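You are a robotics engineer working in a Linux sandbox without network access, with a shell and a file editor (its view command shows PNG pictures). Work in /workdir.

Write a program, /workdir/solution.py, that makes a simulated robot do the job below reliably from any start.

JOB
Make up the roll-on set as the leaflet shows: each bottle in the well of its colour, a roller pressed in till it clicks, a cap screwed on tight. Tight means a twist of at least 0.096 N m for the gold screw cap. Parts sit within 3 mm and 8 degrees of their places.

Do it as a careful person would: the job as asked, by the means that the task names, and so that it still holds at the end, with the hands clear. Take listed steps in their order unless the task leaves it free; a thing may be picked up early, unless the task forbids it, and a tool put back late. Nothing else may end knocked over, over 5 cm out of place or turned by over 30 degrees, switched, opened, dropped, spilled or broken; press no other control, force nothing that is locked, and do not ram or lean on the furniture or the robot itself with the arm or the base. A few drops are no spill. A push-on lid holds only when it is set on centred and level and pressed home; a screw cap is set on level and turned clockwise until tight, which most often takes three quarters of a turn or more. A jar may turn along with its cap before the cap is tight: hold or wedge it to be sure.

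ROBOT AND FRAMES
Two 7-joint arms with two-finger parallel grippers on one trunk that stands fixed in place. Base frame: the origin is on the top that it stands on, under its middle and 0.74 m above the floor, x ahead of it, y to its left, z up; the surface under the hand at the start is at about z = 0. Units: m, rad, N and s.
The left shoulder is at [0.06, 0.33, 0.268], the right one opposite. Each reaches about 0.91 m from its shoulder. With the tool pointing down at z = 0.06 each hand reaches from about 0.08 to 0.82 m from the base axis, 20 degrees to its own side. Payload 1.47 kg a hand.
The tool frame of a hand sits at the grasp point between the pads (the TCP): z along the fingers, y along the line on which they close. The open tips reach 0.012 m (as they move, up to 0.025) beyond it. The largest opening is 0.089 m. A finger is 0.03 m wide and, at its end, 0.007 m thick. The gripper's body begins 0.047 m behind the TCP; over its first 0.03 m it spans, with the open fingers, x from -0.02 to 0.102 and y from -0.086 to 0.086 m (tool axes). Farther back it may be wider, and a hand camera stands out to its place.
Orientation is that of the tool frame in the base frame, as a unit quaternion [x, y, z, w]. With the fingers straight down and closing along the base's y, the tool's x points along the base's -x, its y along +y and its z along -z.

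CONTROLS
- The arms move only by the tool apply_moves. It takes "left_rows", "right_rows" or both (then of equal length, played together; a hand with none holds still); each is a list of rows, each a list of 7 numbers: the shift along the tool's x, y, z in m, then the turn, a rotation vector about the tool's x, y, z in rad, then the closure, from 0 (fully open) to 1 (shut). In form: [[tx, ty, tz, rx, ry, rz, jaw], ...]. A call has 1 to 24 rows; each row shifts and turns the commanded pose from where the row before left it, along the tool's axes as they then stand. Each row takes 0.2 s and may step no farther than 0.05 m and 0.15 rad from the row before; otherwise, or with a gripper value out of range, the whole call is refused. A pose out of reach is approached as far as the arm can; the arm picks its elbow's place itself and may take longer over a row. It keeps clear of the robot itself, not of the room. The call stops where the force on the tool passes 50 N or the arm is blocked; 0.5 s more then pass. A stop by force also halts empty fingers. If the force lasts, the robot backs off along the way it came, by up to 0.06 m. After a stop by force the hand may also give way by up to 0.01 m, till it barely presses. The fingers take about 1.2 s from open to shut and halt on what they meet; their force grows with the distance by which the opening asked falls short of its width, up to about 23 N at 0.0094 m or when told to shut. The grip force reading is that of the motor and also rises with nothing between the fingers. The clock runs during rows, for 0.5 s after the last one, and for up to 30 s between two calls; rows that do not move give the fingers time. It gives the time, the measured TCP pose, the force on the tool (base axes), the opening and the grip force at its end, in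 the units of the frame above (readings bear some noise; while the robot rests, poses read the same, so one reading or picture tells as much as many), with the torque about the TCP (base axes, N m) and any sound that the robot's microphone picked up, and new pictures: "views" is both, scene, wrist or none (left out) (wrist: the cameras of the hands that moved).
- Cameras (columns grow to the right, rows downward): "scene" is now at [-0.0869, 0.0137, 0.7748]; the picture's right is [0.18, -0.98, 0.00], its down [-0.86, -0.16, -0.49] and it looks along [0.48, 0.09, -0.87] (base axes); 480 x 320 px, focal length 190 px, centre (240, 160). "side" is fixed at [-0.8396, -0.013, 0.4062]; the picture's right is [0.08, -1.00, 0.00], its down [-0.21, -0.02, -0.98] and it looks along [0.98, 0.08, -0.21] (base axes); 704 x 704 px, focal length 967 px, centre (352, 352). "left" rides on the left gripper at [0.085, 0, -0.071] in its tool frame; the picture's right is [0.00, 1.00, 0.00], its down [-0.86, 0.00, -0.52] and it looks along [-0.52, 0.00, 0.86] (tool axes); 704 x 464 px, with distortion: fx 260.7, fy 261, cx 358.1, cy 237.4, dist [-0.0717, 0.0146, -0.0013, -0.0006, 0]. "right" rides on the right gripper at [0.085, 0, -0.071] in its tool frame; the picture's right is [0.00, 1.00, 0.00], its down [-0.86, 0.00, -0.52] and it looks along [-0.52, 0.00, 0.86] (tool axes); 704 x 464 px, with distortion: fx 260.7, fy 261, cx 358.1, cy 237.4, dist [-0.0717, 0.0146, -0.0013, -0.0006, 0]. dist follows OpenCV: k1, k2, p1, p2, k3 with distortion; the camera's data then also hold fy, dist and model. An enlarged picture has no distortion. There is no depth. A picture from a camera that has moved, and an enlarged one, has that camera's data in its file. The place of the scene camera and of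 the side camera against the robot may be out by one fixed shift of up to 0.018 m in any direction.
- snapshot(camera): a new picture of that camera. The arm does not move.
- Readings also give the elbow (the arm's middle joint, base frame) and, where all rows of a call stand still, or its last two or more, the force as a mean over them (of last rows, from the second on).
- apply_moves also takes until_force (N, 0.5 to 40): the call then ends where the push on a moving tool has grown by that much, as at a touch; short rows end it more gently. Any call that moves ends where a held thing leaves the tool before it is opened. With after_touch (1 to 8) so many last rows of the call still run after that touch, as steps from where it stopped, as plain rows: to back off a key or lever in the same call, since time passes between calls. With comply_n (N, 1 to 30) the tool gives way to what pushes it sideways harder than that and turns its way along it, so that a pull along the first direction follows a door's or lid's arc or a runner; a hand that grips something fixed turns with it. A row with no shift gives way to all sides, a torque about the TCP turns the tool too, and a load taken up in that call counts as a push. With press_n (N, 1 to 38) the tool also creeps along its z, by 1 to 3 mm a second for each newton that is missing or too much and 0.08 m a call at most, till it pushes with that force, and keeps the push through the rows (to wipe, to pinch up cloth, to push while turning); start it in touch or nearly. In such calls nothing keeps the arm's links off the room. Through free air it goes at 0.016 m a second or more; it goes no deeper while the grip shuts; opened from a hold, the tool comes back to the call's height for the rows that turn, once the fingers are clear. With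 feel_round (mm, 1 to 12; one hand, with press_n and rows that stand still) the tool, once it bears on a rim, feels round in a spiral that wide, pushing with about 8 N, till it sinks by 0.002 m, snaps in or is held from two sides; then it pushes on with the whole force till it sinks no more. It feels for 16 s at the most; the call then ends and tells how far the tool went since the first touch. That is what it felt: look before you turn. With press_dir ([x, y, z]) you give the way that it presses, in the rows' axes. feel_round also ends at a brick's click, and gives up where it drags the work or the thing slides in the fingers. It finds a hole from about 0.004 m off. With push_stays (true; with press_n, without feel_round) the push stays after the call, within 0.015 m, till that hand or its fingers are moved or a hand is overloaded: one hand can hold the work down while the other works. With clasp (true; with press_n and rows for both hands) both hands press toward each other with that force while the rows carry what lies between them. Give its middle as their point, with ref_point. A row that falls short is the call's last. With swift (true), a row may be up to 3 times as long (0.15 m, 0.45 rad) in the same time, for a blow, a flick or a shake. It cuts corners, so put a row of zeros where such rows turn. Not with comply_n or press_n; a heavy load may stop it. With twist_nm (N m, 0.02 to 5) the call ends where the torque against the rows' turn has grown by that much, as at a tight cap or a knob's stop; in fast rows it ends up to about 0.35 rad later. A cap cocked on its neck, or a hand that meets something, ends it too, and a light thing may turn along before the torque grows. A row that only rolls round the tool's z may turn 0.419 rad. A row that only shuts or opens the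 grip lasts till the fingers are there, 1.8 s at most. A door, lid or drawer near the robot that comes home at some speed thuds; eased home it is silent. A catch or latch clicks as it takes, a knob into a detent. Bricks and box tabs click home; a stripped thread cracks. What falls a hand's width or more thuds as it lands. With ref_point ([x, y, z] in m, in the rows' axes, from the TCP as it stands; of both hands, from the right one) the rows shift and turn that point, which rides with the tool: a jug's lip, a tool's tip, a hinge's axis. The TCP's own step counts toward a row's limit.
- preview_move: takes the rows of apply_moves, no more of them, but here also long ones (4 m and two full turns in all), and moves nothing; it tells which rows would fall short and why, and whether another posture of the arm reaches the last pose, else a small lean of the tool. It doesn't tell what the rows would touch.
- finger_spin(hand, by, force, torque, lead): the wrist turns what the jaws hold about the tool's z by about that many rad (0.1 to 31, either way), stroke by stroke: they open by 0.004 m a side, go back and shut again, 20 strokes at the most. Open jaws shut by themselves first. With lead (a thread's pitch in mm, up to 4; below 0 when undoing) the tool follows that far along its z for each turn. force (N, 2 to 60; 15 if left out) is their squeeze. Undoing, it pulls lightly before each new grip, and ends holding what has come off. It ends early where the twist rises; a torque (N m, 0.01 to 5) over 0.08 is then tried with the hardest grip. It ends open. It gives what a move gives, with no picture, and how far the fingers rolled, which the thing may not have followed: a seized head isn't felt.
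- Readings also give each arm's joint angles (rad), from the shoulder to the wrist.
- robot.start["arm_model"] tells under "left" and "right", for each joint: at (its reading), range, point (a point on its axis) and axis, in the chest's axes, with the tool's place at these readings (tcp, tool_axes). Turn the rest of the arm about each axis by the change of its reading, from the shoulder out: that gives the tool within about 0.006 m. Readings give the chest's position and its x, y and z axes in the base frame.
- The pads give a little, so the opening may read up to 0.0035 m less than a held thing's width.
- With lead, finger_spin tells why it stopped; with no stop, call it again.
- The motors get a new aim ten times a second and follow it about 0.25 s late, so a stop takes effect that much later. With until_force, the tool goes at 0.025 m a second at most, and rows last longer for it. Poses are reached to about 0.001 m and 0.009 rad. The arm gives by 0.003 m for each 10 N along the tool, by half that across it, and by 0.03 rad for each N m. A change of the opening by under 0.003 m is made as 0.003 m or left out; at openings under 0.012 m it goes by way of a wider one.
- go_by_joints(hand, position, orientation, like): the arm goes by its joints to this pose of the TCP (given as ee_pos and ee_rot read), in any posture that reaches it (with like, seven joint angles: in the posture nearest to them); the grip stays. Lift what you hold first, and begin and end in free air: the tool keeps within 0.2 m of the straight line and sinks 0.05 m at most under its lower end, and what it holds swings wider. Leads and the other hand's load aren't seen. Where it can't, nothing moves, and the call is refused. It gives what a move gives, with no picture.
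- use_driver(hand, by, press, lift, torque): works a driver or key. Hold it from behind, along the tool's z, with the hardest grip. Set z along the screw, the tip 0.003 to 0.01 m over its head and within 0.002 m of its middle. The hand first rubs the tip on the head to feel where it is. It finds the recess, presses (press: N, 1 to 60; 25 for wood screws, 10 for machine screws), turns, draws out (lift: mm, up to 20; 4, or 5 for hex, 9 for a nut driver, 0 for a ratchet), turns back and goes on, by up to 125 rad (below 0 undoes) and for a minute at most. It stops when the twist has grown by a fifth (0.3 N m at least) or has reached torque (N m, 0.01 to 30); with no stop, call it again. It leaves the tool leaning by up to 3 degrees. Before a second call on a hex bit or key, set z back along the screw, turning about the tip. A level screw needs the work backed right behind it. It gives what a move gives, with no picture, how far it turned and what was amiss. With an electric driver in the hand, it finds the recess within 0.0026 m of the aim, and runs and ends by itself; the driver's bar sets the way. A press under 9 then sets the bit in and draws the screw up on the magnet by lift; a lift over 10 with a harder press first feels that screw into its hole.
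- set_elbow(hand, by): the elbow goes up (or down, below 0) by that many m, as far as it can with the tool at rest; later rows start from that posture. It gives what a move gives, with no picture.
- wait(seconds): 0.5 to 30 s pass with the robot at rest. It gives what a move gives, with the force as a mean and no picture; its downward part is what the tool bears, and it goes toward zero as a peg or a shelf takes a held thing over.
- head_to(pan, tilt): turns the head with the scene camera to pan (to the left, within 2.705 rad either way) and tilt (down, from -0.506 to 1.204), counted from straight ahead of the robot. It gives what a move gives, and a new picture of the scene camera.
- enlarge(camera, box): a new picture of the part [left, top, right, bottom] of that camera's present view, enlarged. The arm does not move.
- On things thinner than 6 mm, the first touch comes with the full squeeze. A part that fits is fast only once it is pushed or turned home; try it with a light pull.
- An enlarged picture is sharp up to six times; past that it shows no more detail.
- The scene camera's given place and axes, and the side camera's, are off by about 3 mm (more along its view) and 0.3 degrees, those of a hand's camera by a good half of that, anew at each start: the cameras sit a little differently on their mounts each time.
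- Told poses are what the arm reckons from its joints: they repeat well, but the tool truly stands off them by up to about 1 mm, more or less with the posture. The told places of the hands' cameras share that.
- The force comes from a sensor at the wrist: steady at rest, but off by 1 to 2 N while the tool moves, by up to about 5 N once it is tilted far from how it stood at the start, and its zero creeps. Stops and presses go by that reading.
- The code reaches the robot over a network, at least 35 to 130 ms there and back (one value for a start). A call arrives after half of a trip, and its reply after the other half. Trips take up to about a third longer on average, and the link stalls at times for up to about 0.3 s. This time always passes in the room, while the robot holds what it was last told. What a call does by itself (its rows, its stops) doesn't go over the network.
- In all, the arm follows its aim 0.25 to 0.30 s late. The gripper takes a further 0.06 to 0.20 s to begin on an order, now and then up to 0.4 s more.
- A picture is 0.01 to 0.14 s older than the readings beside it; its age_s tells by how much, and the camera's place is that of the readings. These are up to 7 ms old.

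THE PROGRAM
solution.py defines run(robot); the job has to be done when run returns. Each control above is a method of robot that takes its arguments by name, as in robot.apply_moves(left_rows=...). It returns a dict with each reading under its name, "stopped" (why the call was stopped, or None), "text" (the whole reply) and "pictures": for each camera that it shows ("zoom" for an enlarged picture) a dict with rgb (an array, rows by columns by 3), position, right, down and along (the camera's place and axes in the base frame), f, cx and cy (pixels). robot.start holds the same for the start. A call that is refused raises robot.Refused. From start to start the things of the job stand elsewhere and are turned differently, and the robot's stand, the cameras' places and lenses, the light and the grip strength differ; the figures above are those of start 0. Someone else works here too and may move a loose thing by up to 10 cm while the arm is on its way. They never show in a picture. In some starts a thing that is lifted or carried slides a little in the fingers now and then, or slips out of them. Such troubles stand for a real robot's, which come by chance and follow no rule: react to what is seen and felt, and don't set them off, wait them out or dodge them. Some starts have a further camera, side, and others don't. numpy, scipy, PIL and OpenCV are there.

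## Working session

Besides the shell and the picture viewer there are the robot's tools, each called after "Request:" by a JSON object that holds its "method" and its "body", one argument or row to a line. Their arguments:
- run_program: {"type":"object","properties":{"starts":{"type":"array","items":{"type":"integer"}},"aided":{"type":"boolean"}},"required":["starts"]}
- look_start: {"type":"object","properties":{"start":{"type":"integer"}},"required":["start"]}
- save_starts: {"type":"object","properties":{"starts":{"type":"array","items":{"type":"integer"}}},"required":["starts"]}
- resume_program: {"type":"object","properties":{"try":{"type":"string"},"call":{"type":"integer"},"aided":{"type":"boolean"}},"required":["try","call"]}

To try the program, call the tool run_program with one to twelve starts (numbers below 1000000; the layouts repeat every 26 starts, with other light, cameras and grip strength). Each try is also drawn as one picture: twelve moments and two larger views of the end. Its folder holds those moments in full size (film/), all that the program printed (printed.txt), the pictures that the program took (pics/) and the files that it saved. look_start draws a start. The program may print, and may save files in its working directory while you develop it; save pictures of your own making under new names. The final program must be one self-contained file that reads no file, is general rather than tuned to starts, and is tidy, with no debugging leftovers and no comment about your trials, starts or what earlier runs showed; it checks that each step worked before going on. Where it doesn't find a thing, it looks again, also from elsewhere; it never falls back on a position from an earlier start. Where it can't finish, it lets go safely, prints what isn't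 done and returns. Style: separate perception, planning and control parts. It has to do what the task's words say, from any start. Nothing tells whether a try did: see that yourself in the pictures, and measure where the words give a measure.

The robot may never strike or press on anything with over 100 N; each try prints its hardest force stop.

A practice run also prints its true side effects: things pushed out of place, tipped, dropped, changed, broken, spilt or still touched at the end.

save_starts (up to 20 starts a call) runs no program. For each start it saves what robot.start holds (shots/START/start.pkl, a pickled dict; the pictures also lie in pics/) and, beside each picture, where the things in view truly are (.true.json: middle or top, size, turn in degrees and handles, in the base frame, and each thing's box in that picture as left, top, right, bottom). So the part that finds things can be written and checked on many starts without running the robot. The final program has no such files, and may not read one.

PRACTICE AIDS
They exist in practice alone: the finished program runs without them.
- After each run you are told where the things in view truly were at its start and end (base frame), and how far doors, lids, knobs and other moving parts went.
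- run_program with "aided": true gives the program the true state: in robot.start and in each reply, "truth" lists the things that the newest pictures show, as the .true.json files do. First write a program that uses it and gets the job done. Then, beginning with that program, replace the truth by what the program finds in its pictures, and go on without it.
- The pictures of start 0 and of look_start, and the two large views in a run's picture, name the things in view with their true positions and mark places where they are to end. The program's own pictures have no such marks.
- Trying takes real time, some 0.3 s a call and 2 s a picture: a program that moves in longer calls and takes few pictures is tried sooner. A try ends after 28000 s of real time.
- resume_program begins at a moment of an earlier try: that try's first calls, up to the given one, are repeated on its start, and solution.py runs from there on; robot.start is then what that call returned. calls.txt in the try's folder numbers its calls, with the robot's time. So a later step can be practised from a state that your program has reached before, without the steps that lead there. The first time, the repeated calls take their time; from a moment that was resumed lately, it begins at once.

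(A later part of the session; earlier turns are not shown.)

```bash
cd /workdir; cat dev/src/30_view.py dev/src/32_find.py
```

```text
# ======================================================================================
# PERCEPTION
# ======================================================================================

# A pixel has a colour where all of its margins are positive. After white balance, warm is
# log(red / green), yellow is log(green / blue), and light is log(green / the picture's usual green).
COLOUR_MARGINS = {
    "red": lambda warm, yellow, light: (warm - 0.58, 0.55 * warm - yellow + 0.05, yellow + 0.25, light + warm + 0.6),
    "green": lambda warm, yellow, light: (-warm - 0.22, yellow - 0.05, light + 1.4),
    "blue": lambda warm, yellow, light: (-yellow - 0.3, -warm + 0.02, light - yellow + 0.9),
    "purple": lambda warm, yellow, light: (-yellow - 0.25, warm - 0.1, light - yellow + 0.9),
    "gold": lambda warm, yellow, light: (yellow - 1.3 * warm - 0.2, warm + 0.12, light + 0.2 + yellow),
    "pale": lambda warm, yellow, light: (0.105 - warm, warm + 0.12, 0.19 - np.abs(yellow), light + 0.2),
    "black": lambda warm, yellow, light: (-0.35 - light - 1.5 * warm,),
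}
# Shaded and slanted faces take on the wood's hue. They count where they join a patch of the plain colour.
FAINT_MARGINS = {
    "red": lambda warm, yellow, light: (warm - 0.45 * yellow - 0.27, warm - 0.25, yellow + 0.25),
    "green": lambda warm, yellow, light: (0.4 * yellow - 0.08 - warm, 0.03 - warm, yellow - 0.03),
    "blue": lambda warm, yellow, light: (-yellow - 0.06, 0.25 - warm),
    "purple": lambda warm, yellow, light: (warm - yellow - 0.2, 0.05 - yellow, 0.1 - yellow - 0.4 * warm, warm),
    "pale": lambda warm, yellow, light: (0.35 - warm - yellow, 0.09 - warm + 0.4 * yellow, yellow + 0.1, light + 0.55),
}


@dataclass
class Camera:
    """What is known of a hand's camera: the colour of white in it, and how far it sits off its told place."""
    white: np.ndarray = field(default_factory=lambda: np.array([189.0, 170.0, 148.0]))
    offset: np.ndarray = field(default_factory=lambda: np.zeros(3))


class View:
    """A picture without lens distortion, with the place it was taken from and the bodies that screen it."""

    def __init__(self, picture, camera):
        self.f, self.middle = picture["f"], np.array([picture["cx"], picture["cy"]]) - 0.5
        self.rgb = np.ascontiguousarray(picture["rgb"])
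        if picture.get("dist") is not None:
            told, plain = (np.array([[self.f, 0, self.middle[0]], [0, fy, self.middle[1]], [0, 0, 1]])
                           for fy in (picture["fy"], self.f))
            self.rgb = cv2.undistort(self.rgb, told, np.array(picture["dist"], float), None, plain)
        axes = Rotation.from_matrix(np.column_stack([picture["right"], picture["down"], picture["along"]]))
        self.tool = pose(picture["position"], axes.as_matrix()) @ inverse(CAMERA_MOUNT)
        self.pose = self.tool @ shifted(CAMERA_MOUNT, camera.offset)
        self.white, self.size = camera.white, np.array(self.rgb.shape[1::-1])
        self.masks, self.screens = {}, []

    @property
    def eye(self):
        return self.pose[:3, 3]

    def project(self, points):
        local = to_local(self.pose, points)
        return self.middle + self.f * local[..., :2] / np.maximum(local[..., 2:], 0.01)

    def pixel_size(self, point):
        return max(to_local(self.pose, point)[2], 0.01) / self.f

    def on_level(self, pixels, height):
        """Where the rays through these pixels meet a level plane."""
        rays = (np.asarray(pixels, float) - self.middle) / self.f @ self.pose[:3, :2].T + self.pose[:3, 2]
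        return self.eye + rays * (height - self.eye[2]) / np.minimum(rays[..., 2:], -1e-3)

    def shows(self, pixels, border=0):
        return ((pixels >= border) & (pixels <= self.size - 1 - border)).all(-1)

    def unscreened(self, points):
        rays = points + np.linspace(0, 0.08, 30)[:, None, None] * unit(self.eye - points)
        clear = np.ones(len(points), bool)
        for screen in self.screens:
            clear &= screen.distance(rays).min(0) > -0.2 * MM
        return clear

    def logs(self):
        """The logarithms of the smoothed, white-balanced picture."""
        smooth = cv2.GaussianBlur(self.rgb.astype(np.float32), (0, 0), 1.0 if self.f > 400 else 0.6)
        return np.log(smooth / self.white.astype(np.float32) + 0.012)

    def mask(self, colour):
        """The patches of a colour, with their holes filled."""
        if colour not in self.masks:
            red, green, blue = cv2.split(self.logs())
            wood = (red - green)[::4, ::4] > 0.12
            usual = np.median(green[::4, ::4][wood]) if wood.mean() > 0.05 else -0.8
            hues = red - green, green - blue, green - usual
            mask = (np.min(COLOUR_MARGINS[colour](*hues), axis=0) > 0).astype(np.uint8)
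            if colour in FAINT_MARGINS and self.f > 400:
                _, labels = cv2.connectedComponents(mask | (np.min(FAINT_MARGINS[colour](*hues), axis=0) > 0))
                plain = np.bincount(labels.ravel(), mask.ravel()) > 0.3 * np.bincount(labels.ravel())
                mask |= plain[labels]
            if self.f > 400:
                mask = cv2.morphologyEx(cv2.medianBlur(mask, 3), cv2.MORPH_CLOSE, np.ones((3, 3)))
            patches = cv2.findContours(mask, cv2.RETR_EXTERNAL, cv2.CHAIN_APPROX_SIMPLE)[0]
            filled = [patch for patch in patches if colour != "pale" or cv2.contourArea(patch) < 0.1 * mask.size]
            self.masks[colour] = cv2.drawContours(mask, filled, -1, 255, cv2.FILLED) | mask * 255
        return self.masks[colour]

    def covered(self, bodies, margin=0):
        """The pixels that these bodies cover, widened by a margin in pixels."""
        mask = np.zeros(self.rgb.shape[:2], np.uint8)
        for body in bodies:
            for piece in body.solid.pieces:
                points = to_world(body.pose, piece)
                if to_local(self.pose, points)[:, 2].max() > 0.01:
                    cv2.fillConvexPoly(mask, cv2.convexHull(self.project(points).round().astype(np.int32)), 1)
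        return cv2.dilate(mask, np.ones((2 * margin + 1,) * 2)) > 0


def sample(image, pixels):
    return cv2.remap(image, pixels.astype(np.float32), None, cv2.INTER_LINEAR, borderMode=cv2.BORDER_REPLICATE)


def outline(view, solid, at, count=70):
    """Points on a solid's outline in a view, with their pixels and outward normals."""
    polygons = []
    for piece in solid.pieces:
        points = to_world(at, piece)
        pixels = view.project(points)
        ring = cv2.convexHull(pixels.astype(np.float32), returnPoints=False)[:, 0]
        ring = np.append(ring, ring[0])
        edges = np.diff(pixels[ring], axis=0)
        lengths = np.maximum(norm(edges), 1e-9)
        polygons.append((points[ring], pixels[ring[:-1]], edges[:, ::-1] * (1, -1) / lengths[:, None], lengths))
    spacing = max(polygon[3].sum() for polygon in polygons) / count
    found = []
    for i, (corners, _, normals, lengths) in enumerate(polygons):
        ends = np.cumsum(lengths)
        along = np.arange(spacing / 2, ends[-1], spacing)
        edge = np.searchsorted(ends, along)
        points = corners[edge + 1] + ((ends[edge] - along) / lengths[edge])[:, None] * (corners[edge] - corners[edge + 1])
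        pixels, outside = view.project(points), np.ones(len(points), bool)
        for _, starts, others, _ in polygons[:i] + polygons[i + 1:]:
            outside &= (pixels @ others.T - (starts * others).sum(1)).max(1) > 0.1 * spacing
        found.append((points[outside], pixels[outside], normals[edge[outside]]))
    return [np.vstack(column) for column in zip(*found)]


def nearest_edges(mask, pixels, normals, reach):
    """Along each normal, how far out the mask ends, and how cleanly; `reach` is in pixels."""
    steps, width = 10, 3
    spacing = max(reach / steps, 0.8)
    offsets = (np.arange(-steps - width, steps + width) + 0.5) * spacing
    profiles = sample(mask, pixels[:, None] + offsets[:, None] * normals[:, None]) / 255
    sums = np.hstack([np.zeros((len(pixels), 1)), np.cumsum(profiles, axis=1)])
    inside, outside = sums[:, width:-width] - sums[:, :-2 * width], sums[:, 2 * width:] - sums[:, width:-width]
    places = np.arange(-steps, steps + 1)
    best = np.argmax((inside - outside) * np.exp(-0.5 * (places / steps) ** 2), axis=1)
    inside, outside = (side[np.arange(len(pixels)), best] for side in (inside, outside))
    return (places[best] + inside + outside - width) * spacing, np.maximum(inside - outside, 0) / width


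@dataclass
class Fit:
    """A fitted pose, and in each view the share of its visible outline that lies on edges of the mask."""
    pose: np.ndarray
    shares: list

    @property
    def share(self):
        return float(np.mean(self.shares))


def fit(sightings, guess, spread, reaches, axes=np.eye(3)):
    """Move a pose until outlines match the masks.

    Each sighting is (view, colour, solid). `spread` is how far the pose may be from the guess, as
    three shifts and three turns along `axes`; `reaches` is how far each round looks for edges.
    Each view may be off sideways as a whole, the more the farther away it is, and its mask may be a
    little too wide or too narrow.
    """
    at, slips, slack = guess, np.zeros((len(sightings), 3)), []
    for view, _, _ in sightings:
        sideways = 0.15 * MM + 0.003 * abs(norm(view.eye - guess[:3, 3]) - 0.12)
        slack += [sideways, sideways, view.pixel_size(guess[:3, 3])]
    stiffness = np.r_[spread, slack] ** -2.0
    for reach in reaches:
        strain = np.r_[(at[:3, 3] - guess[:3, 3]) @ axes, guess[:3, :3] @ rotation_between(guess, at) @ axes, slips.ravel()]
        matrix, pull, shares = np.diag(stiffness), -stiffness * strain, []
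        for i, (view, colour, solid) in enumerate(sightings):
            size = view.pixel_size(at[:3, 3])
            points, pixels, normals = outline(view, solid, at)
            pixels = pixels + (slips[i, :2] + slips[i, 2] * normals) / size
            misses, clarity = nearest_edges(view.mask(colour), pixels, normals, reach / size)
            misses = misses * size
            tolerance = max(0.35 * reach, 0.8 * size)
            seen = view.shows(pixels, 2) & view.unscreened(points)
            weights = seen * clarity ** 2 / (1 + (misses / tolerance) ** 2) ** 2
            matches = seen * (clarity > 0.5) * np.exp(-0.5 * (misses / (1.5 * tolerance)) ** 2)
            shares.append(matches.sum() / max(seen.sum(), (0.3 if view.screens else 0.8) * len(seen)))
            across = np.column_stack([normals, -(normals * (pixels - view.middle)).sum(1) / view.f]) @ view.pose[:3, :3].T
            slopes = np.zeros((len(points), len(stiffness)))
            slopes[:, :6] = np.hstack([across @ axes, np.cross(points - at[:3, 3], across) @ axes])
            slopes[:, 6 + 3 * i:9 + 3 * i] = np.column_stack([normals, np.ones(len(normals))])
            weights = weights * 12 / len(points) / (0.1 * reach + 0.3 * size) ** 2
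            matrix += slopes.T * weights @ slopes
            pull += slopes.T * weights @ misses
        step = np.linalg.solve(matrix, pull)
        at = pose(at[:3, 3] + axes @ step[:3], turn(axes @ step[3:6], 1) @ at[:3, :3])
        slips += step[6:].reshape(-1, 3)
    return Fit(at, shares)


def spread(shift, turning):
    """How far a pose may move: three shifts in mm and three turns in degrees."""
    return np.r_[np.broadcast_to(shift, 3) * MM, np.broadcast_to(turning, 3) * DEG]


ROUGH = np.array([12, 10, 7, 5, 3]) * MM
FINE = np.array([5, 3, 2, 1.5, 1.2, 1.2]) * MM


def patches(view, colour, hidden=None):
    """The pixels of each patch of a colour."""
    mask = view.mask(colour) if hidden is None else view.mask(colour) * ~hidden
    _, labels, stats, _ = cv2.connectedComponentsWithStats(mask)
    return [np.argwhere(labels == label)[:, ::-1] for label in np.flatnonzero(stats[1:, cv2.CC_STAT_AREA] > 20) + 1]


def facing_area(view, point, pixels):
    """The area, square to the line of sight at a point, that so many pixels cover."""
    local = to_local(view.pose, point)
    return pixels * (local[2] / view.f) ** 2 * local[2] / norm(local)


def well_frame(offset):
    return Solid(WELL_FRAME.corners + (offset, 0, 0))


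def find_stand(view):
    """The board's pose and each colour's offset along it, from the row of four coloured well frames."""
    spots = []
    for colour in OIL_COLOURS:
        found = [(view.on_level(patch.mean(0), STAND_TOP), len(patch)) for patch in patches(view, colour)]
        sized = [(facing_area(view, point, area), point) for point, area in found]
        sized = sorted((pair for pair in sized if 0.0006 < pair[0] < 0.003), key=lambda pair: -pair[0])
        spots.append([point for _, point in sized[:5]])
    best, least = None, 0.006
    for row in itertools.product(*spots):
        row = np.array(row)
        middle = row.mean(0)
        along = np.linalg.svd(row - middle)[2][0]
        along = along if np.cross(Z, along) @ middle < 0 else -along
        offsets = WELL_OFFSETS[np.argsort(np.argsort(row @ along))]
        miss = norm(middle + np.outer(offsets, along) - row).max()
        if miss < least:
            best, least = (pose(middle * (1, 1, 0), frame(Z, along)), dict(zip(OIL_COLOURS, offsets))), miss
    return best


def refine_stand(views, board, wells):
    sightings = [(view, colour, well_frame(offset)) for view in views for colour, offset in wells.items()]
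    found = fit(sightings, shifted(board, STAND_TOP * Z), spread((30, 30, 0.01), (0.01, 0.01, 10)), np.r_[ROUGH, FINE[:2]])
    return shifted(found.pose, -STAND_TOP * Z)


def white_of(view, board):
    """The colour of the stand's white marble in a view."""
    rim = [(u, v, STAND_TOP) for u in np.linspace(-0.13, 0.13, 60) for v in (-0.033, -0.029, 0.029, 0.033)]
    pixels = view.project(to_world(board, rim))
    colours = sample(view.rgb, pixels[view.shows(pixels)][None])[0].astype(float)
    return np.median(colours[colours.sum(1) >= np.median(colours.sum(1))], axis=0)


def find_leaflet(views, board):
    """The leaflet, from where its pale sheet ends against the wood behind the board."""
    foot = np.array([(x, 0, 0) for x in np.linspace(-0.2, 0.2, 21)])
    sides = np.array([(x, -0.57 * z, z) for x in (-0.21, 0.21) for z in np.linspace(0.01, 0.08, 6)])
    inward = np.vstack([np.tile((0, -0.004, 0.007), (len(foot), 1)), -0.008 * np.sign(sides[:, :1]) * X])
    edge = np.vstack([foot, sides])
    grid = np.array(list(itertools.product(np.arange(-0.2, 0.2, 0.008), np.arange(-0.3, -0.07, 0.006), [0])))
    best, most = None, 0
    for yaw in np.arange(-20, 21, 2) * DEG:
        scores = np.zeros(len(grid))
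        for view, side in itertools.product(views, (1, -1)):
            pixels = view.project(to_world(board, grid[:, None] + (edge + side * inward) @ turn(Z, yaw).T))
            scores += side * (sample(view.mask("pale"), pixels) * view.shows(pixels)).mean(1)
        if scores.max() > most:
            best, most = board @ pose(grid[scores.argmax()], turn(Z, yaw)), scores.max()
    if best is None:
        return None
    found = fit([(view, "pale", LEAFLET_FOOT) for view in views], best, spread((30, 30, 0.01), (0.01, 0.01, 10)), np.r_[ROUGH, FINE[:2]])
    return Body("leaflet", LEAFLET, found.pose) if max(found.shares) > 0.15 else None


def camera_offset(view, opening):
    """How far the camera sits from its told place, judged by where it shows the fingertips."""
    found = fit([(view, "black", fingers(opening))], view.tool, spread(10, 0.01), np.r_[ROUGH[2:], FINE], view.tool[:3, :3])
    return -to_local(view.tool, found.pose[:3, 3]), found.share
```

```bash
cd /workdir; cat dev/src/34_parts.py dev/src/36_scene.py dev/src/40_arm.py
```

```text
GOOD_SHARE = 0.6


def spots(view, colour, board, known):
    """The pixel of each patch on the table that could be a part of this colour and is none of the known bodies."""
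    kind, hidden, found = KIND_OF_COLOUR[colour], view.covered(known, margin=2), []
    if kind is not BOTTLES:
        hidden |= cv2.dilate(np.max([view.mask(oil) for oil in OIL_COLOURS], axis=0), np.ones((5, 5))) > 0
    for patch in patches(view, colour, hidden):
        middle = patch.mean(0)
        point = view.on_level(middle, 0.02)
        size = facing_area(view, point, len(patch)) / (kind.widths[2] * kind.length)
        if FURNITURE["table"].distance(to_local(board, point[None]))[0] > 0.021 or not 0.25 < size < 4:
            continue
        if kind is BOTTLES or size < 1.6:
            found.append(middle)
        else:
            along = (patch - middle) @ np.linalg.eigh(np.cov(patch.T))[1][:, 1]
            found += [patch[side * along > 0].mean(0) for side in (-1, 1)]
    return found


def resting_height(kind, rotation):
    return -(kind.solid.corners @ rotation[2]).min()


def resting_rotations(kind):
    """Ways in which a part can stand or lie, spaced closely enough for a fit to reach those between."""
    for tilt in kind.rests:
        if abs(np.sin(tilt)) > 0.1:
            yaws = np.arange(0, 180 if kind is CAPS else 360, 45)
        else:
            yaws = (0,) if kind.round else (0, 30, 60)
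        yield from (turn(Z, yaw * DEG) @ turn(Y, tilt) for yaw in yaws)


def loose_spread(kind, shift, turning):
    """The spread of a pose along the part's own axes; a round part need not turn about its axis."""
    return spread(shift, (turning, turning, 0.01 if kind.round else turning))


def look_alikes(kind, at):
    """Poses whose outline may pass for that of the given one."""
    level = frame(at[:3, 2], X + 0.1 * Z if abs(at[2, 2]) > 0.9 else Z)[:, 1]
    yield from (pose(at[:3, 3], turn(level, angle * DEG) @ at[:3, :3]) for angle in (-25, 25))
    if kind is BOTTLES:
        yield at @ pose(rotation=turn(Z, 45 * DEG))
        yield at @ pose((0, 0, -0.011), turn(X, np.pi))
    if kind is ROLLERS:
        yield at @ pose((0, 0, -0.004), turn(X, np.pi))


def improved(kind, sightings, found):
    """The best fit among a given one and those that start from its look-alikes."""
    for _ in range(3):
        others = [fit(sightings, at, loose_spread(kind, 8, 20), np.r_[ROUGH[2:4], FINE], at[:3, :3])
                  for at in look_alikes(kind, found.pose)]
        best = max(others, key=lambda other: other.share)
        if best.share < found.share + 0.015:
            break
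        found = best
    return found


def identify(colour, view, pixel, views, board):
    """The part that makes a patch at a pixel of one view, fitted in the views that show its place; or None."""
    kind, place = KIND_OF_COLOUR[colour], view.on_level(pixel, 0.02)
    views = [other for other in views if other.shows(other.project(place), 0.02 / other.pixel_size(place))]
    sightings = [(other, colour, kind.shell) for other in views]
    if not sightings:
        return None
    fits = []
    for rotation in resting_rotations(kind):
        guess = pose(view.on_level(pixel, resting_height(kind, rotation) + BOARD_TOP / 2), rotation)
        fits.append(fit(sightings, guess, spread((20, 20, 6), (15, 15, 40)), ROUGH))
    fits = [fit(sightings, rough.pose, loose_spread(kind, 6, 20), FINE, rough.pose[:3, :3])
            for rough in sorted(fits, key=lambda rough: -rough.share)[:4]]
    best = max(fits, key=lambda found: found.share)
    best = improved(kind, sightings, best) if best.share > 0.35 else best
    if best.share < GOOD_SHARE and max(best.shares) < GOOD_SHARE + 0.15:
        return None
    return right_way_round(at_rest(Part(colour, best.pose), sightings, best.share, board), views)


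def at_rest(part, sightings, share, board):
    """The part laid flat on the surface under it, if the views agree with that; else as it is."""
    kind, tilt = part.kind, angle_between(part.axis, Z)
    rest = min(kind.rests, key=lambda rest: abs(rest - tilt))
    standing = abs(np.sin(rest)) < 0.1
    axis = np.cos(rest) * Z + np.sin(rest) * unit(part.axis * (1, 1, 0))
    rotation = frame(axis, part.pose[:3, 0] if standing else Z)
    under = to_local(board, part.centre * (1, 1, 0))[None]
    level = max(solid.high[2] for name, solid in FURNITURE.items() if name == "table" or solid.distance(under)[0] < 1e-6)
    height = level + resting_height(kind, rotation)
    if kind is ROLLERS and rest == 0 and level == RACK_TOP:
        height = level - FLANGE_UNDERSIDE
    if abs(rest - tilt) > (15 if standing else 7) * DEG or abs(height - part.centre[2]) > 6 * MM:
        return part
    found = fit(sightings, pose((*part.centre[:2], height), rotation), flat_spread(3), FINE)
    return Part(part.colour, found.pose, flat=True) if found.share > share - (0.12 if standing else 0.05) else part


def flat_spread(shift):
    return spread((shift, shift, 0.3), (0.3, 0.3, 10))


def right_way_round(part, views):
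    """A cap's outline is the same from both ends: turn it so that its open end is where the views show it."""
    if part.kind is CAPS and sum(mouth_evidence(view, part.pose) for view in views) < 0:
        return Part(part.colour, part.pose @ pose(rotation=turn(X, np.pi)), part.flat)
    return part


def mouth_evidence(view, cap):
    """How much a view speaks for the cap's open end being where its pose has it (below 0: against)."""
    toward = unit(to_local(cap, view.eye))[2]
    angles = np.linspace(0, 2 * np.pi, 40, endpoint=False)
    rings = np.array([[(r * np.cos(a), r * np.sin(a), np.sign(toward) * CAP.high[2]) for a in angles] for r in (8 * MM, 11 * MM)])
    pixels = view.project(to_world(cap, rings))
    if not view.shows(pixels).all() or (sample(view.mask("gold"), pixels[1:]) > 0).mean() < 0.7:
        return 0.0
    inner, rim = sample(view.logs(), pixels)
    contrast = np.percentile(norm(inner - rim), 60)
    return -toward * abs(toward) * np.clip(np.log(contrast / 0.45 + 1e-3), -1, 1)


def refit(part, view):
    """The part as a close view shows it, or None if it is not where it was."""
    freedom = flat_spread(3) if part.flat else spread((2.5, 2.5, 2), 4)
    found = fit([(view, part.colour, part.kind.shell)], part.pose, freedom, FINE)
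    if found.share < GOOD_SHARE or norm(found.pose[:3, 3] - part.centre) > 5 * MM:
        return None
    return Part(part.colour, found.pose, part.flat)


def fit_held(load, tool, views):
    """A held part, in the tool's frame, as the views show it; or None if they do not."""
    sightings, axes = [(view, load.colour, load.kind.shell) for view in views], tool[:3, :3]
    rough = fit(sightings, tool @ load.pose, spread((4, 0.5, 4), (2, 12, 2)), ROUGH[2:], axes)
    found = fit(sightings, rough.pose, spread((2, 0.3, 2), (1, 6, 1)), FINE, axes)
    return Part(load.colour, inverse(tool) @ found.pose) if found.share > 0.45 else None


def find_parts(colours, stations, board, known):
    """The parts of these colours; each station is a wide view and the enlarged views taken with it."""
    parts = []
    for colour, (wide, _), _ in itertools.product(colours, stations, range(2)):
        for pixel in spots(wide, colour, board, known + parts):
            place = wide.on_level(pixel, 0.02)
            views = [min(zooms, key=lambda zoom: norm(zoom.project(place) - zoom.size / 2)) for _, zooms in stations if zooms]
            part = identify(colour, wide, pixel, views, board)
            if part and all(other.distance(part.centre[None])[0] > 0.003 for other in known + parts if isinstance(other, Part)):
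                parts.append(part)
    return parts


class Scene:
    """What is known of the table: the furniture, the loose parts and what stands in each well."""

    def __init__(self, arms, head_pan):
        self.robot_bodies = [Body("mast", MAST, pose(rotation=turn(Z, head_pan)))] + [arm.foot for arm in arms]
        self.board, self.wells = None, {}
        self.leaflet = Body("unseen things", UNSEEN, np.eye(4))
        self.loose = []
        self.stacks = {colour: [] for colour in OIL_COLOURS}

    def furniture(self):
        if self.board is None:
            return [self.leaflet, *self.robot_bodies]
        return [Body(name, solid, self.board) for name, solid in FURNITURE.items()] + [self.leaflet, *self.robot_bodies]

    def fitted(self):
        return [part for stack in self.stacks.values() for part in stack]

    def bodies(self, but=None):
        return self.furniture() + self.fitted() + [part for part in self.loose if part is not but]

    def known(self):
        """The bodies that stay put and whose colours could be taken for those of a loose part."""
        frames = [Body("well frame", well_frame(offset), shifted(self.board, STAND_TOP * Z)) for offset in self.wells.values()]
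        return frames + [Body("stand", FURNITURE["stand"], self.board), self.leaflet, *self.robot_bodies, *self.fitted()]

    def well(self, colour):
        """The pose of a bottle that stands in the well of a colour."""
        return self.board @ pose((self.wells[colour], 0, WELL_FLOOR + BOTTLES.length / 2))


# ======================================================================================
# PLANNING
# ======================================================================================

def about(axis, angles):
    """Rotations about y (axis 1) or z (axis 2), one for each angle."""
    angles = np.asarray(angles, float)
    i, j = (axis + 1) % 3, (axis + 2) % 3
    matrices = np.zeros(angles.shape + (3, 3))
    matrices[..., axis, axis] = 1
    matrices[..., i, i] = matrices[..., j, j] = np.cos(angles)
    matrices[..., j, i] = np.sin(angles)
    matrices[..., i, j] = -np.sin(angles)
    return matrices


def wrapped(angles):
    return (angles + np.pi) % (2 * np.pi) - np.pi


class Arm:
    """Kinematics of one arm, whose joints turn about z, y, z, y, z, y, z when it stands upright."""

    LIMIT_MARGIN = np.array([0.2, 0.2, 0.2, 0.07, 0.2, 0.15, 0.12])
    LINK_RADII = np.array([0.095, 0.06, 0.065, 0.082, 0.06, 0.052, 0.052, 0.058, 0.048, 0.042])

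    def __init__(self, model, chest):
        points, axes = np.array(model["point"]) + chest, unit(model["axis"])
        upright, tool = np.eye(4), pose(np.array(model["tcp"]) + chest, np.array(model["tool_axes"]).T)
        joints, self.signs = [], np.ones(7)
        for i, reading in enumerate(model["at"]):
            point, axis = to_world(upright, points[i]), upright[:3, :3] @ axes[i]
            joints.append(point)
            self.signs[i] = np.sign(axis[2 - i % 2])
            back = turn(axis, -reading)
            upright = pose(point - back @ point, back) @ upright
        tool = upright @ tool
        self.shoulder = joints[1]
        self.upper, self.fore, self.last = joints[3] - joints[1], joints[5] - joints[3], tool[:3, 3] - joints[5]
        self.tool_axes = np.round(tool[:3, :3])
        self.low = np.array(model["range"])[:, 0] + self.LIMIT_MARGIN
        self.high = np.array(model["range"])[:, 1] - self.LIMIT_MARGIN
        self.foot = Body("arm foot", ARM_FOOT, pose(self.shoulder * (1, 1, 0)))

    def forward(self, postures):
        """Tool poses, and the centres of the spheres that cover the links, for joint angles."""
        q = np.atleast_2d(postures) * self.signs
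        upper = about(2, q[:, 0]) @ about(1, q[:, 1]) @ about(2, q[:, 2])
        fore = upper @ about(1, q[:, 3])
        last = fore @ about(2, q[:, 4]) @ about(1, q[:, 5])
        elbow = self.shoulder + upper @ self.upper
        wrist = elbow + fore @ self.fore
        tools = np.tile(np.eye(4), (len(q), 1, 1))
        tools[:, :3, :3] = last @ about(2, q[:, 6]) @ self.tool_axes
        tools[:, :3, 3] = wrist + last @ self.last
        links = [self.shoulder + upper @ (self.upper * share) for share in ((0, 0, 0), (0, 0, 0.38), (0.4, 0, 0.68))]
        links += [elbow] + [wrist - fore @ (self.fore * (0, 0, share)) for share in (0.72, 0.48, 0.24, 0)]
        links += [wrist + last @ (self.last * share) for share in ((0.9, 0, 0.03), (1, 0, 0.26))]
        return tools, np.stack(links, axis=1)

    def tool(self, posture):
        return self.forward(posture)[0][0]

    def postures(self, tool, step=0.04):
        """All postures that reach a tool pose, sampled along the last joint's range."""
        q7 = np.arange(-np.pi, np.pi, step)
        last = tool[:3, :3] @ self.tool_axes.T @ about(2, -q7)
        span = tool[:3, 3] - last @ self.last - self.shoulder
        lengths = norm(self.upper), norm(self.fore)
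        bend = (norm(span) ** 2 - lengths[0] ** 2 - lengths[1] ** 2) / (2 * lengths[0] * lengths[1])
        straight = np.arctan2(self.upper[0], self.upper[2]) - np.arctan2(self.fore[0], self.fore[2])
        q4 = straight + np.arccos(np.clip(bend, -1, 1))
        in_fore = about(1, -q4) @ self.upper + self.fore
        in_last = np.einsum("nji,nj->ni", last, span)
        lean = in_fore[:, 2] / np.hypot(in_last[:, 0], in_last[:, 2])
        solvable = (np.abs(bend) < 0.97) & (np.abs(lean) < 1)
        found = []
        for wrist_side in (-1, 1):
            q6 = wrapped(wrist_side * np.arccos(np.clip(lean, -1, 1)) - np.arctan2(in_last[:, 0], in_last[:, 2]))
            turned = np.einsum("nij,nj->ni", about(1, q6), in_last)
            q5 = np.arctan2(in_fore[:, 1], in_fore[:, 0]) - np.arctan2(turned[:, 1], turned[:, 0])
            upper = last @ about(1, -q6) @ about(2, -q5) @ about(1, -q4)
            for side in (-1, 1):
                q1 = np.arctan2(side * upper[:, 1, 2], side * upper[:, 0, 2])
                q2 = side * np.arccos(np.clip(upper[:, 2, 2], -1, 1))
                q3 = np.arctan2(side * upper[:, 2, 1], -side * upper[:, 2, 0])
                found.append(np.column_stack([q1, q2, q3, q4, wrapped(q5), q6, q7])[solvable])
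        found = np.vstack(found) * self.signs
        return found[((found > self.low) & (found < self.high)).all(1)]

    def follow(self, posture, tool):
        """The posture that the arm slides into when its tool moves a short way to this pose."""
        posture = np.array(posture, float)
        for _ in range(6):
            tools = self.forward(np.vstack([posture, posture + 1e-4 * np.eye(7)]))[0]
            turns = Rotation.from_matrix(tool[:3, :3] @ tools[:, :3, :3].transpose(0, 2, 1)).as_rotvec()
            misses = np.hstack([tool[:3, 3] - tools[:, :3, 3], 0.3 * turns])
            slope = (misses[0] - misses[1:]).T / 1e-4
            posture += slope.T @ np.linalg.solve(slope @ slope.T + 1e-4 * np.eye(6), misses[0])
        in_range = (posture > self.low - 0.7 * self.LIMIT_MARGIN) & (posture < self.high + 0.7 * self.LIMIT_MARGIN)
        return posture if in_range.all() and norm(misses[0]) < MM else None


def awkwardness(postures):
    """How far postures are from the plain one with the elbow up and the wrist unturned."""
    q = np.abs(postures)
    return 0.8 * q[..., 2] ** 2 + 0.12 * q[..., 4] ** 2 + 0.3 * np.maximum(q[..., 1] - 0.9, 0) ** 2


def travel(start, postures):
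    """A measure of the time and the sweep that it takes to go from one posture to others."""
    change = np.abs(postures - start)
    return 0.4 * change.max(-1) + 0.12 * change[..., :6].sum(-1)


def hand_spheres(opening, fine=False):
    """Spheres (x, y, z, radius) that cover the gripper; `fine` gives the fingers as surface points."""
    half, tip = opening / 2 / MM, tip_reach(opening) / MM
    spheres = [(0, y, z, r) for y in (-28, 0, 28) for z, r in ((-68, 25), (-95, 30))]
    spheres += [(0, -12, -132, 38), (0, 12, -132, 38), (-38, 0, -86, 22), (-38, 0, -105, 22),
                (87, 0, -73, 21), (62, 0, -98, 13)]
    finger = [(0, half + 11, tip - 45, 15), (0, half + 26, tip - 62, 13), (0, half + 33, tip - 80, 13)]
    if fine:
        finger += [(x, half + y, tip - z, 0) for x in np.linspace(-15, 15, 7) for y in (0, 7.5)
                   for z in ((0 if abs(x) < 15 else 2), 6, 12, 19, 27, 36)]
        finger += [(x, half + 10.5, tip - z, 4.5) for x in (-3.5, 3.5) for z in (12, 18, 25, 32)]
    else:
        finger += [(x, half + 4, tip - z, 10) for x in (-8, 8) for z in (7, 24)]
    spheres += [(x, side * y, z, r) for x, y, z, r in finger for side in (-1, 1)]
    return np.array(spheres) * MM


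def cover(body):
    """Spheres (x, y, z, radius) that cover a part."""
    radius, half_length = norm(body.solid.corners[:, :2]).max(), body.solid.high[2]
    heights = np.linspace(-1, 1, 3) * (half_length - 0.6 * radius)
    return np.column_stack([to_world(body.pose, np.outer(heights, Z)), np.full(3, 1.1 * radius)])


def placed(tools, spheres):
    """Centres of the tool's spheres for each tool pose."""
    return spheres[:, :3] @ tools[:, :3, :3].transpose(0, 2, 1) + tools[:, None, :3, 3]


def gaps_to(bodies, centres, radii, horizon=0.06):
    """For each row of spheres, its least distance from the bodies, up to the horizon."""
    gaps = np.full(len(centres), horizon)
    if not len(centres):
        return gaps
    low, high = centres.min((0, 1)), centres.max((0, 1))
    middle, extent = (low + high)[None] / 2, norm(high - low) / 2 + np.max(radii) + horizon
    for body in bodies:
        if body.distance(middle)[0] < extent:
            gaps = np.minimum(gaps, (body.distance(centres) - radii).min(-1))
    return gaps


def gaps_between(centres, radii, others, other_radii):
    """For each row of spheres, its least distance from the other spheres."""
    squared = (centres ** 2).sum(-1)[..., None] + (others ** 2).sum(-1)[..., None, :]
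    distances = np.sqrt(np.maximum(squared - 2 * centres @ np.swapaxes(others, -1, -2), 0))
    return (distances - radii[:, None] - other_radii).min((1, 2))


class Space:
    """The room that one arm has, with the things about it and the other arm at rest."""

    def __init__(self, arm, spheres, bodies, other=None):
        self.arm, self.spheres, self.bodies, self.other = arm, spheres, bodies, other

    def occupied(self, posture):
        """Centres and radii of the spheres that cover the arm and its hand."""
        tools, links = self.arm.forward(posture)
        return np.vstack([links[0], placed(tools, self.spheres)[0]]), np.r_[Arm.LINK_RADII, self.spheres[:, 3]]

    def gaps(self, postures, with_hand=True):
        """The clearance of each posture; without the hand, only the hand's to the robot counts."""
        tools, links = self.arm.forward(postures)
        hand, hand_radii, link_radii = placed(tools, self.spheres), self.spheres[:, 3], Arm.LINK_RADII
        outer, outer_radii = np.hstack([links[:, 6:], hand]), np.r_[link_radii[6:], hand_radii]
        gaps = [gaps_to(self.bodies, links[:, 2:], link_radii[2:]),
                gaps_to([self.arm.foot], outer, outer_radii),
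                gaps_between(hand, hand_radii, links[:, :6], link_radii[:6])]
        if with_hand:
            gaps.append(gaps_to(self.bodies, hand, hand_radii))
        if self.other is not None:
            gaps.append(gaps_between(links, link_radii, *self.other) - 0.01)
            if with_hand:
                gaps.append(gaps_between(hand, hand_radii, *self.other))
        return np.min(gaps, axis=0)

    def best_posture(self, tool, start, margin=0.012, then=()):
        """The cheapest clear posture for a tool pose from which the tool can go on straight to `then`."""
        postures = self.arm.postures(tool)
        if not len(postures):
            return None, np.inf
        costs = awkwardness(postures) + travel(start, postures)
        order = np.argsort(costs)[:160]
        postures, gaps = postures[order], self.gaps(postures[order], with_hand=False)
        costs = np.where(gaps > margin, costs[order] + 30 * np.maximum(0.04 - gaps, 0), np.inf)
        for i in np.argsort(costs)[:24:4]:
            if np.isfinite(costs[i]) and all(self.leads_to(postures[i], goal, margin) for goal in then):
                return postures[i], costs[i]
        return None, np.inf

    def leads_to(self, posture, tool, margin):
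        end = self.arm.follow(posture, tool)
        return end is not None and self.gaps(end, with_hand=False)[0] > margin / 2

    def free(self, a, b, margin):
        """Whether the joints can turn evenly from a to b, clear of things and near the straight line."""
        count = int(np.abs(b - a).max() / 0.03) + 3
        postures = np.linspace(a, b, count)
        tips = self.arm.forward(postures)[0][:, :3, 3]
        if norm(tips - np.linspace(tips[0], tips[-1], count)).max() > 0.15:
            return False
        if tips[:, 2].min() < min(tips[0, 2], tips[-1, 2]) - 0.035:
            return False
        gaps = self.gaps(postures)
        from_start, from_end = norm(tips - tips[0]), norm(tips - tips[-1])
        needed = np.minimum(margin, np.minimum(gaps[0] + 0.1 * from_start, gaps[-1] + 0.1 * from_end) - 0.002)
        return bool((gaps >= needed).all())

    def path(self, start, goal, margin=0.018):
        """Postures to pass on the way to the goal, found by growing a tree from each end."""
        if self.free(start, goal, margin):
            return [goal]
        random = np.random.default_rng(0)
        raised = [self.arm.follow(q, shifted(self.arm.tool(q), rise * Z))
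                  for rise in (0.05, 0.12) for q in (start, goal)]
        samples = [q for q in raised if q is not None]
        trees = [[[start]], [[goal]]]
        for attempt in range(400):
            spread = 0.25 + attempt / 400
            sample = start + random.random(7) * (goal - start) + random.normal(0, spread, 7)
            sample = samples[attempt] if attempt < len(samples) else np.clip(sample, self.arm.low, self.arm.high)
            if self.gaps(sample)[0] < margin:
                continue
            reached = []
            for tree in trees:
                nearest = sorted(tree, key=lambda branch: travel(branch[-1], sample))[:2]
                branch = next((b + [sample] for b in nearest if self.free(b[-1], sample, margin)), None)
                if branch:
                    tree.append(branch)
                    reached.append(branch)
            if len(reached) == 2:
                return self.shortened(reached[0] + reached[1][-2::-1], margin)
        return None

    def shortened(self, postures, margin):
        kept, i = [], 0
        while i < len(postures) - 1:
            i = next(j for j in range(len(postures) - 1, i, -1)
                     if j == i + 1 or self.free(postures[i], postures[j], margin))
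            kept.append(postures[i])
        return kept
```

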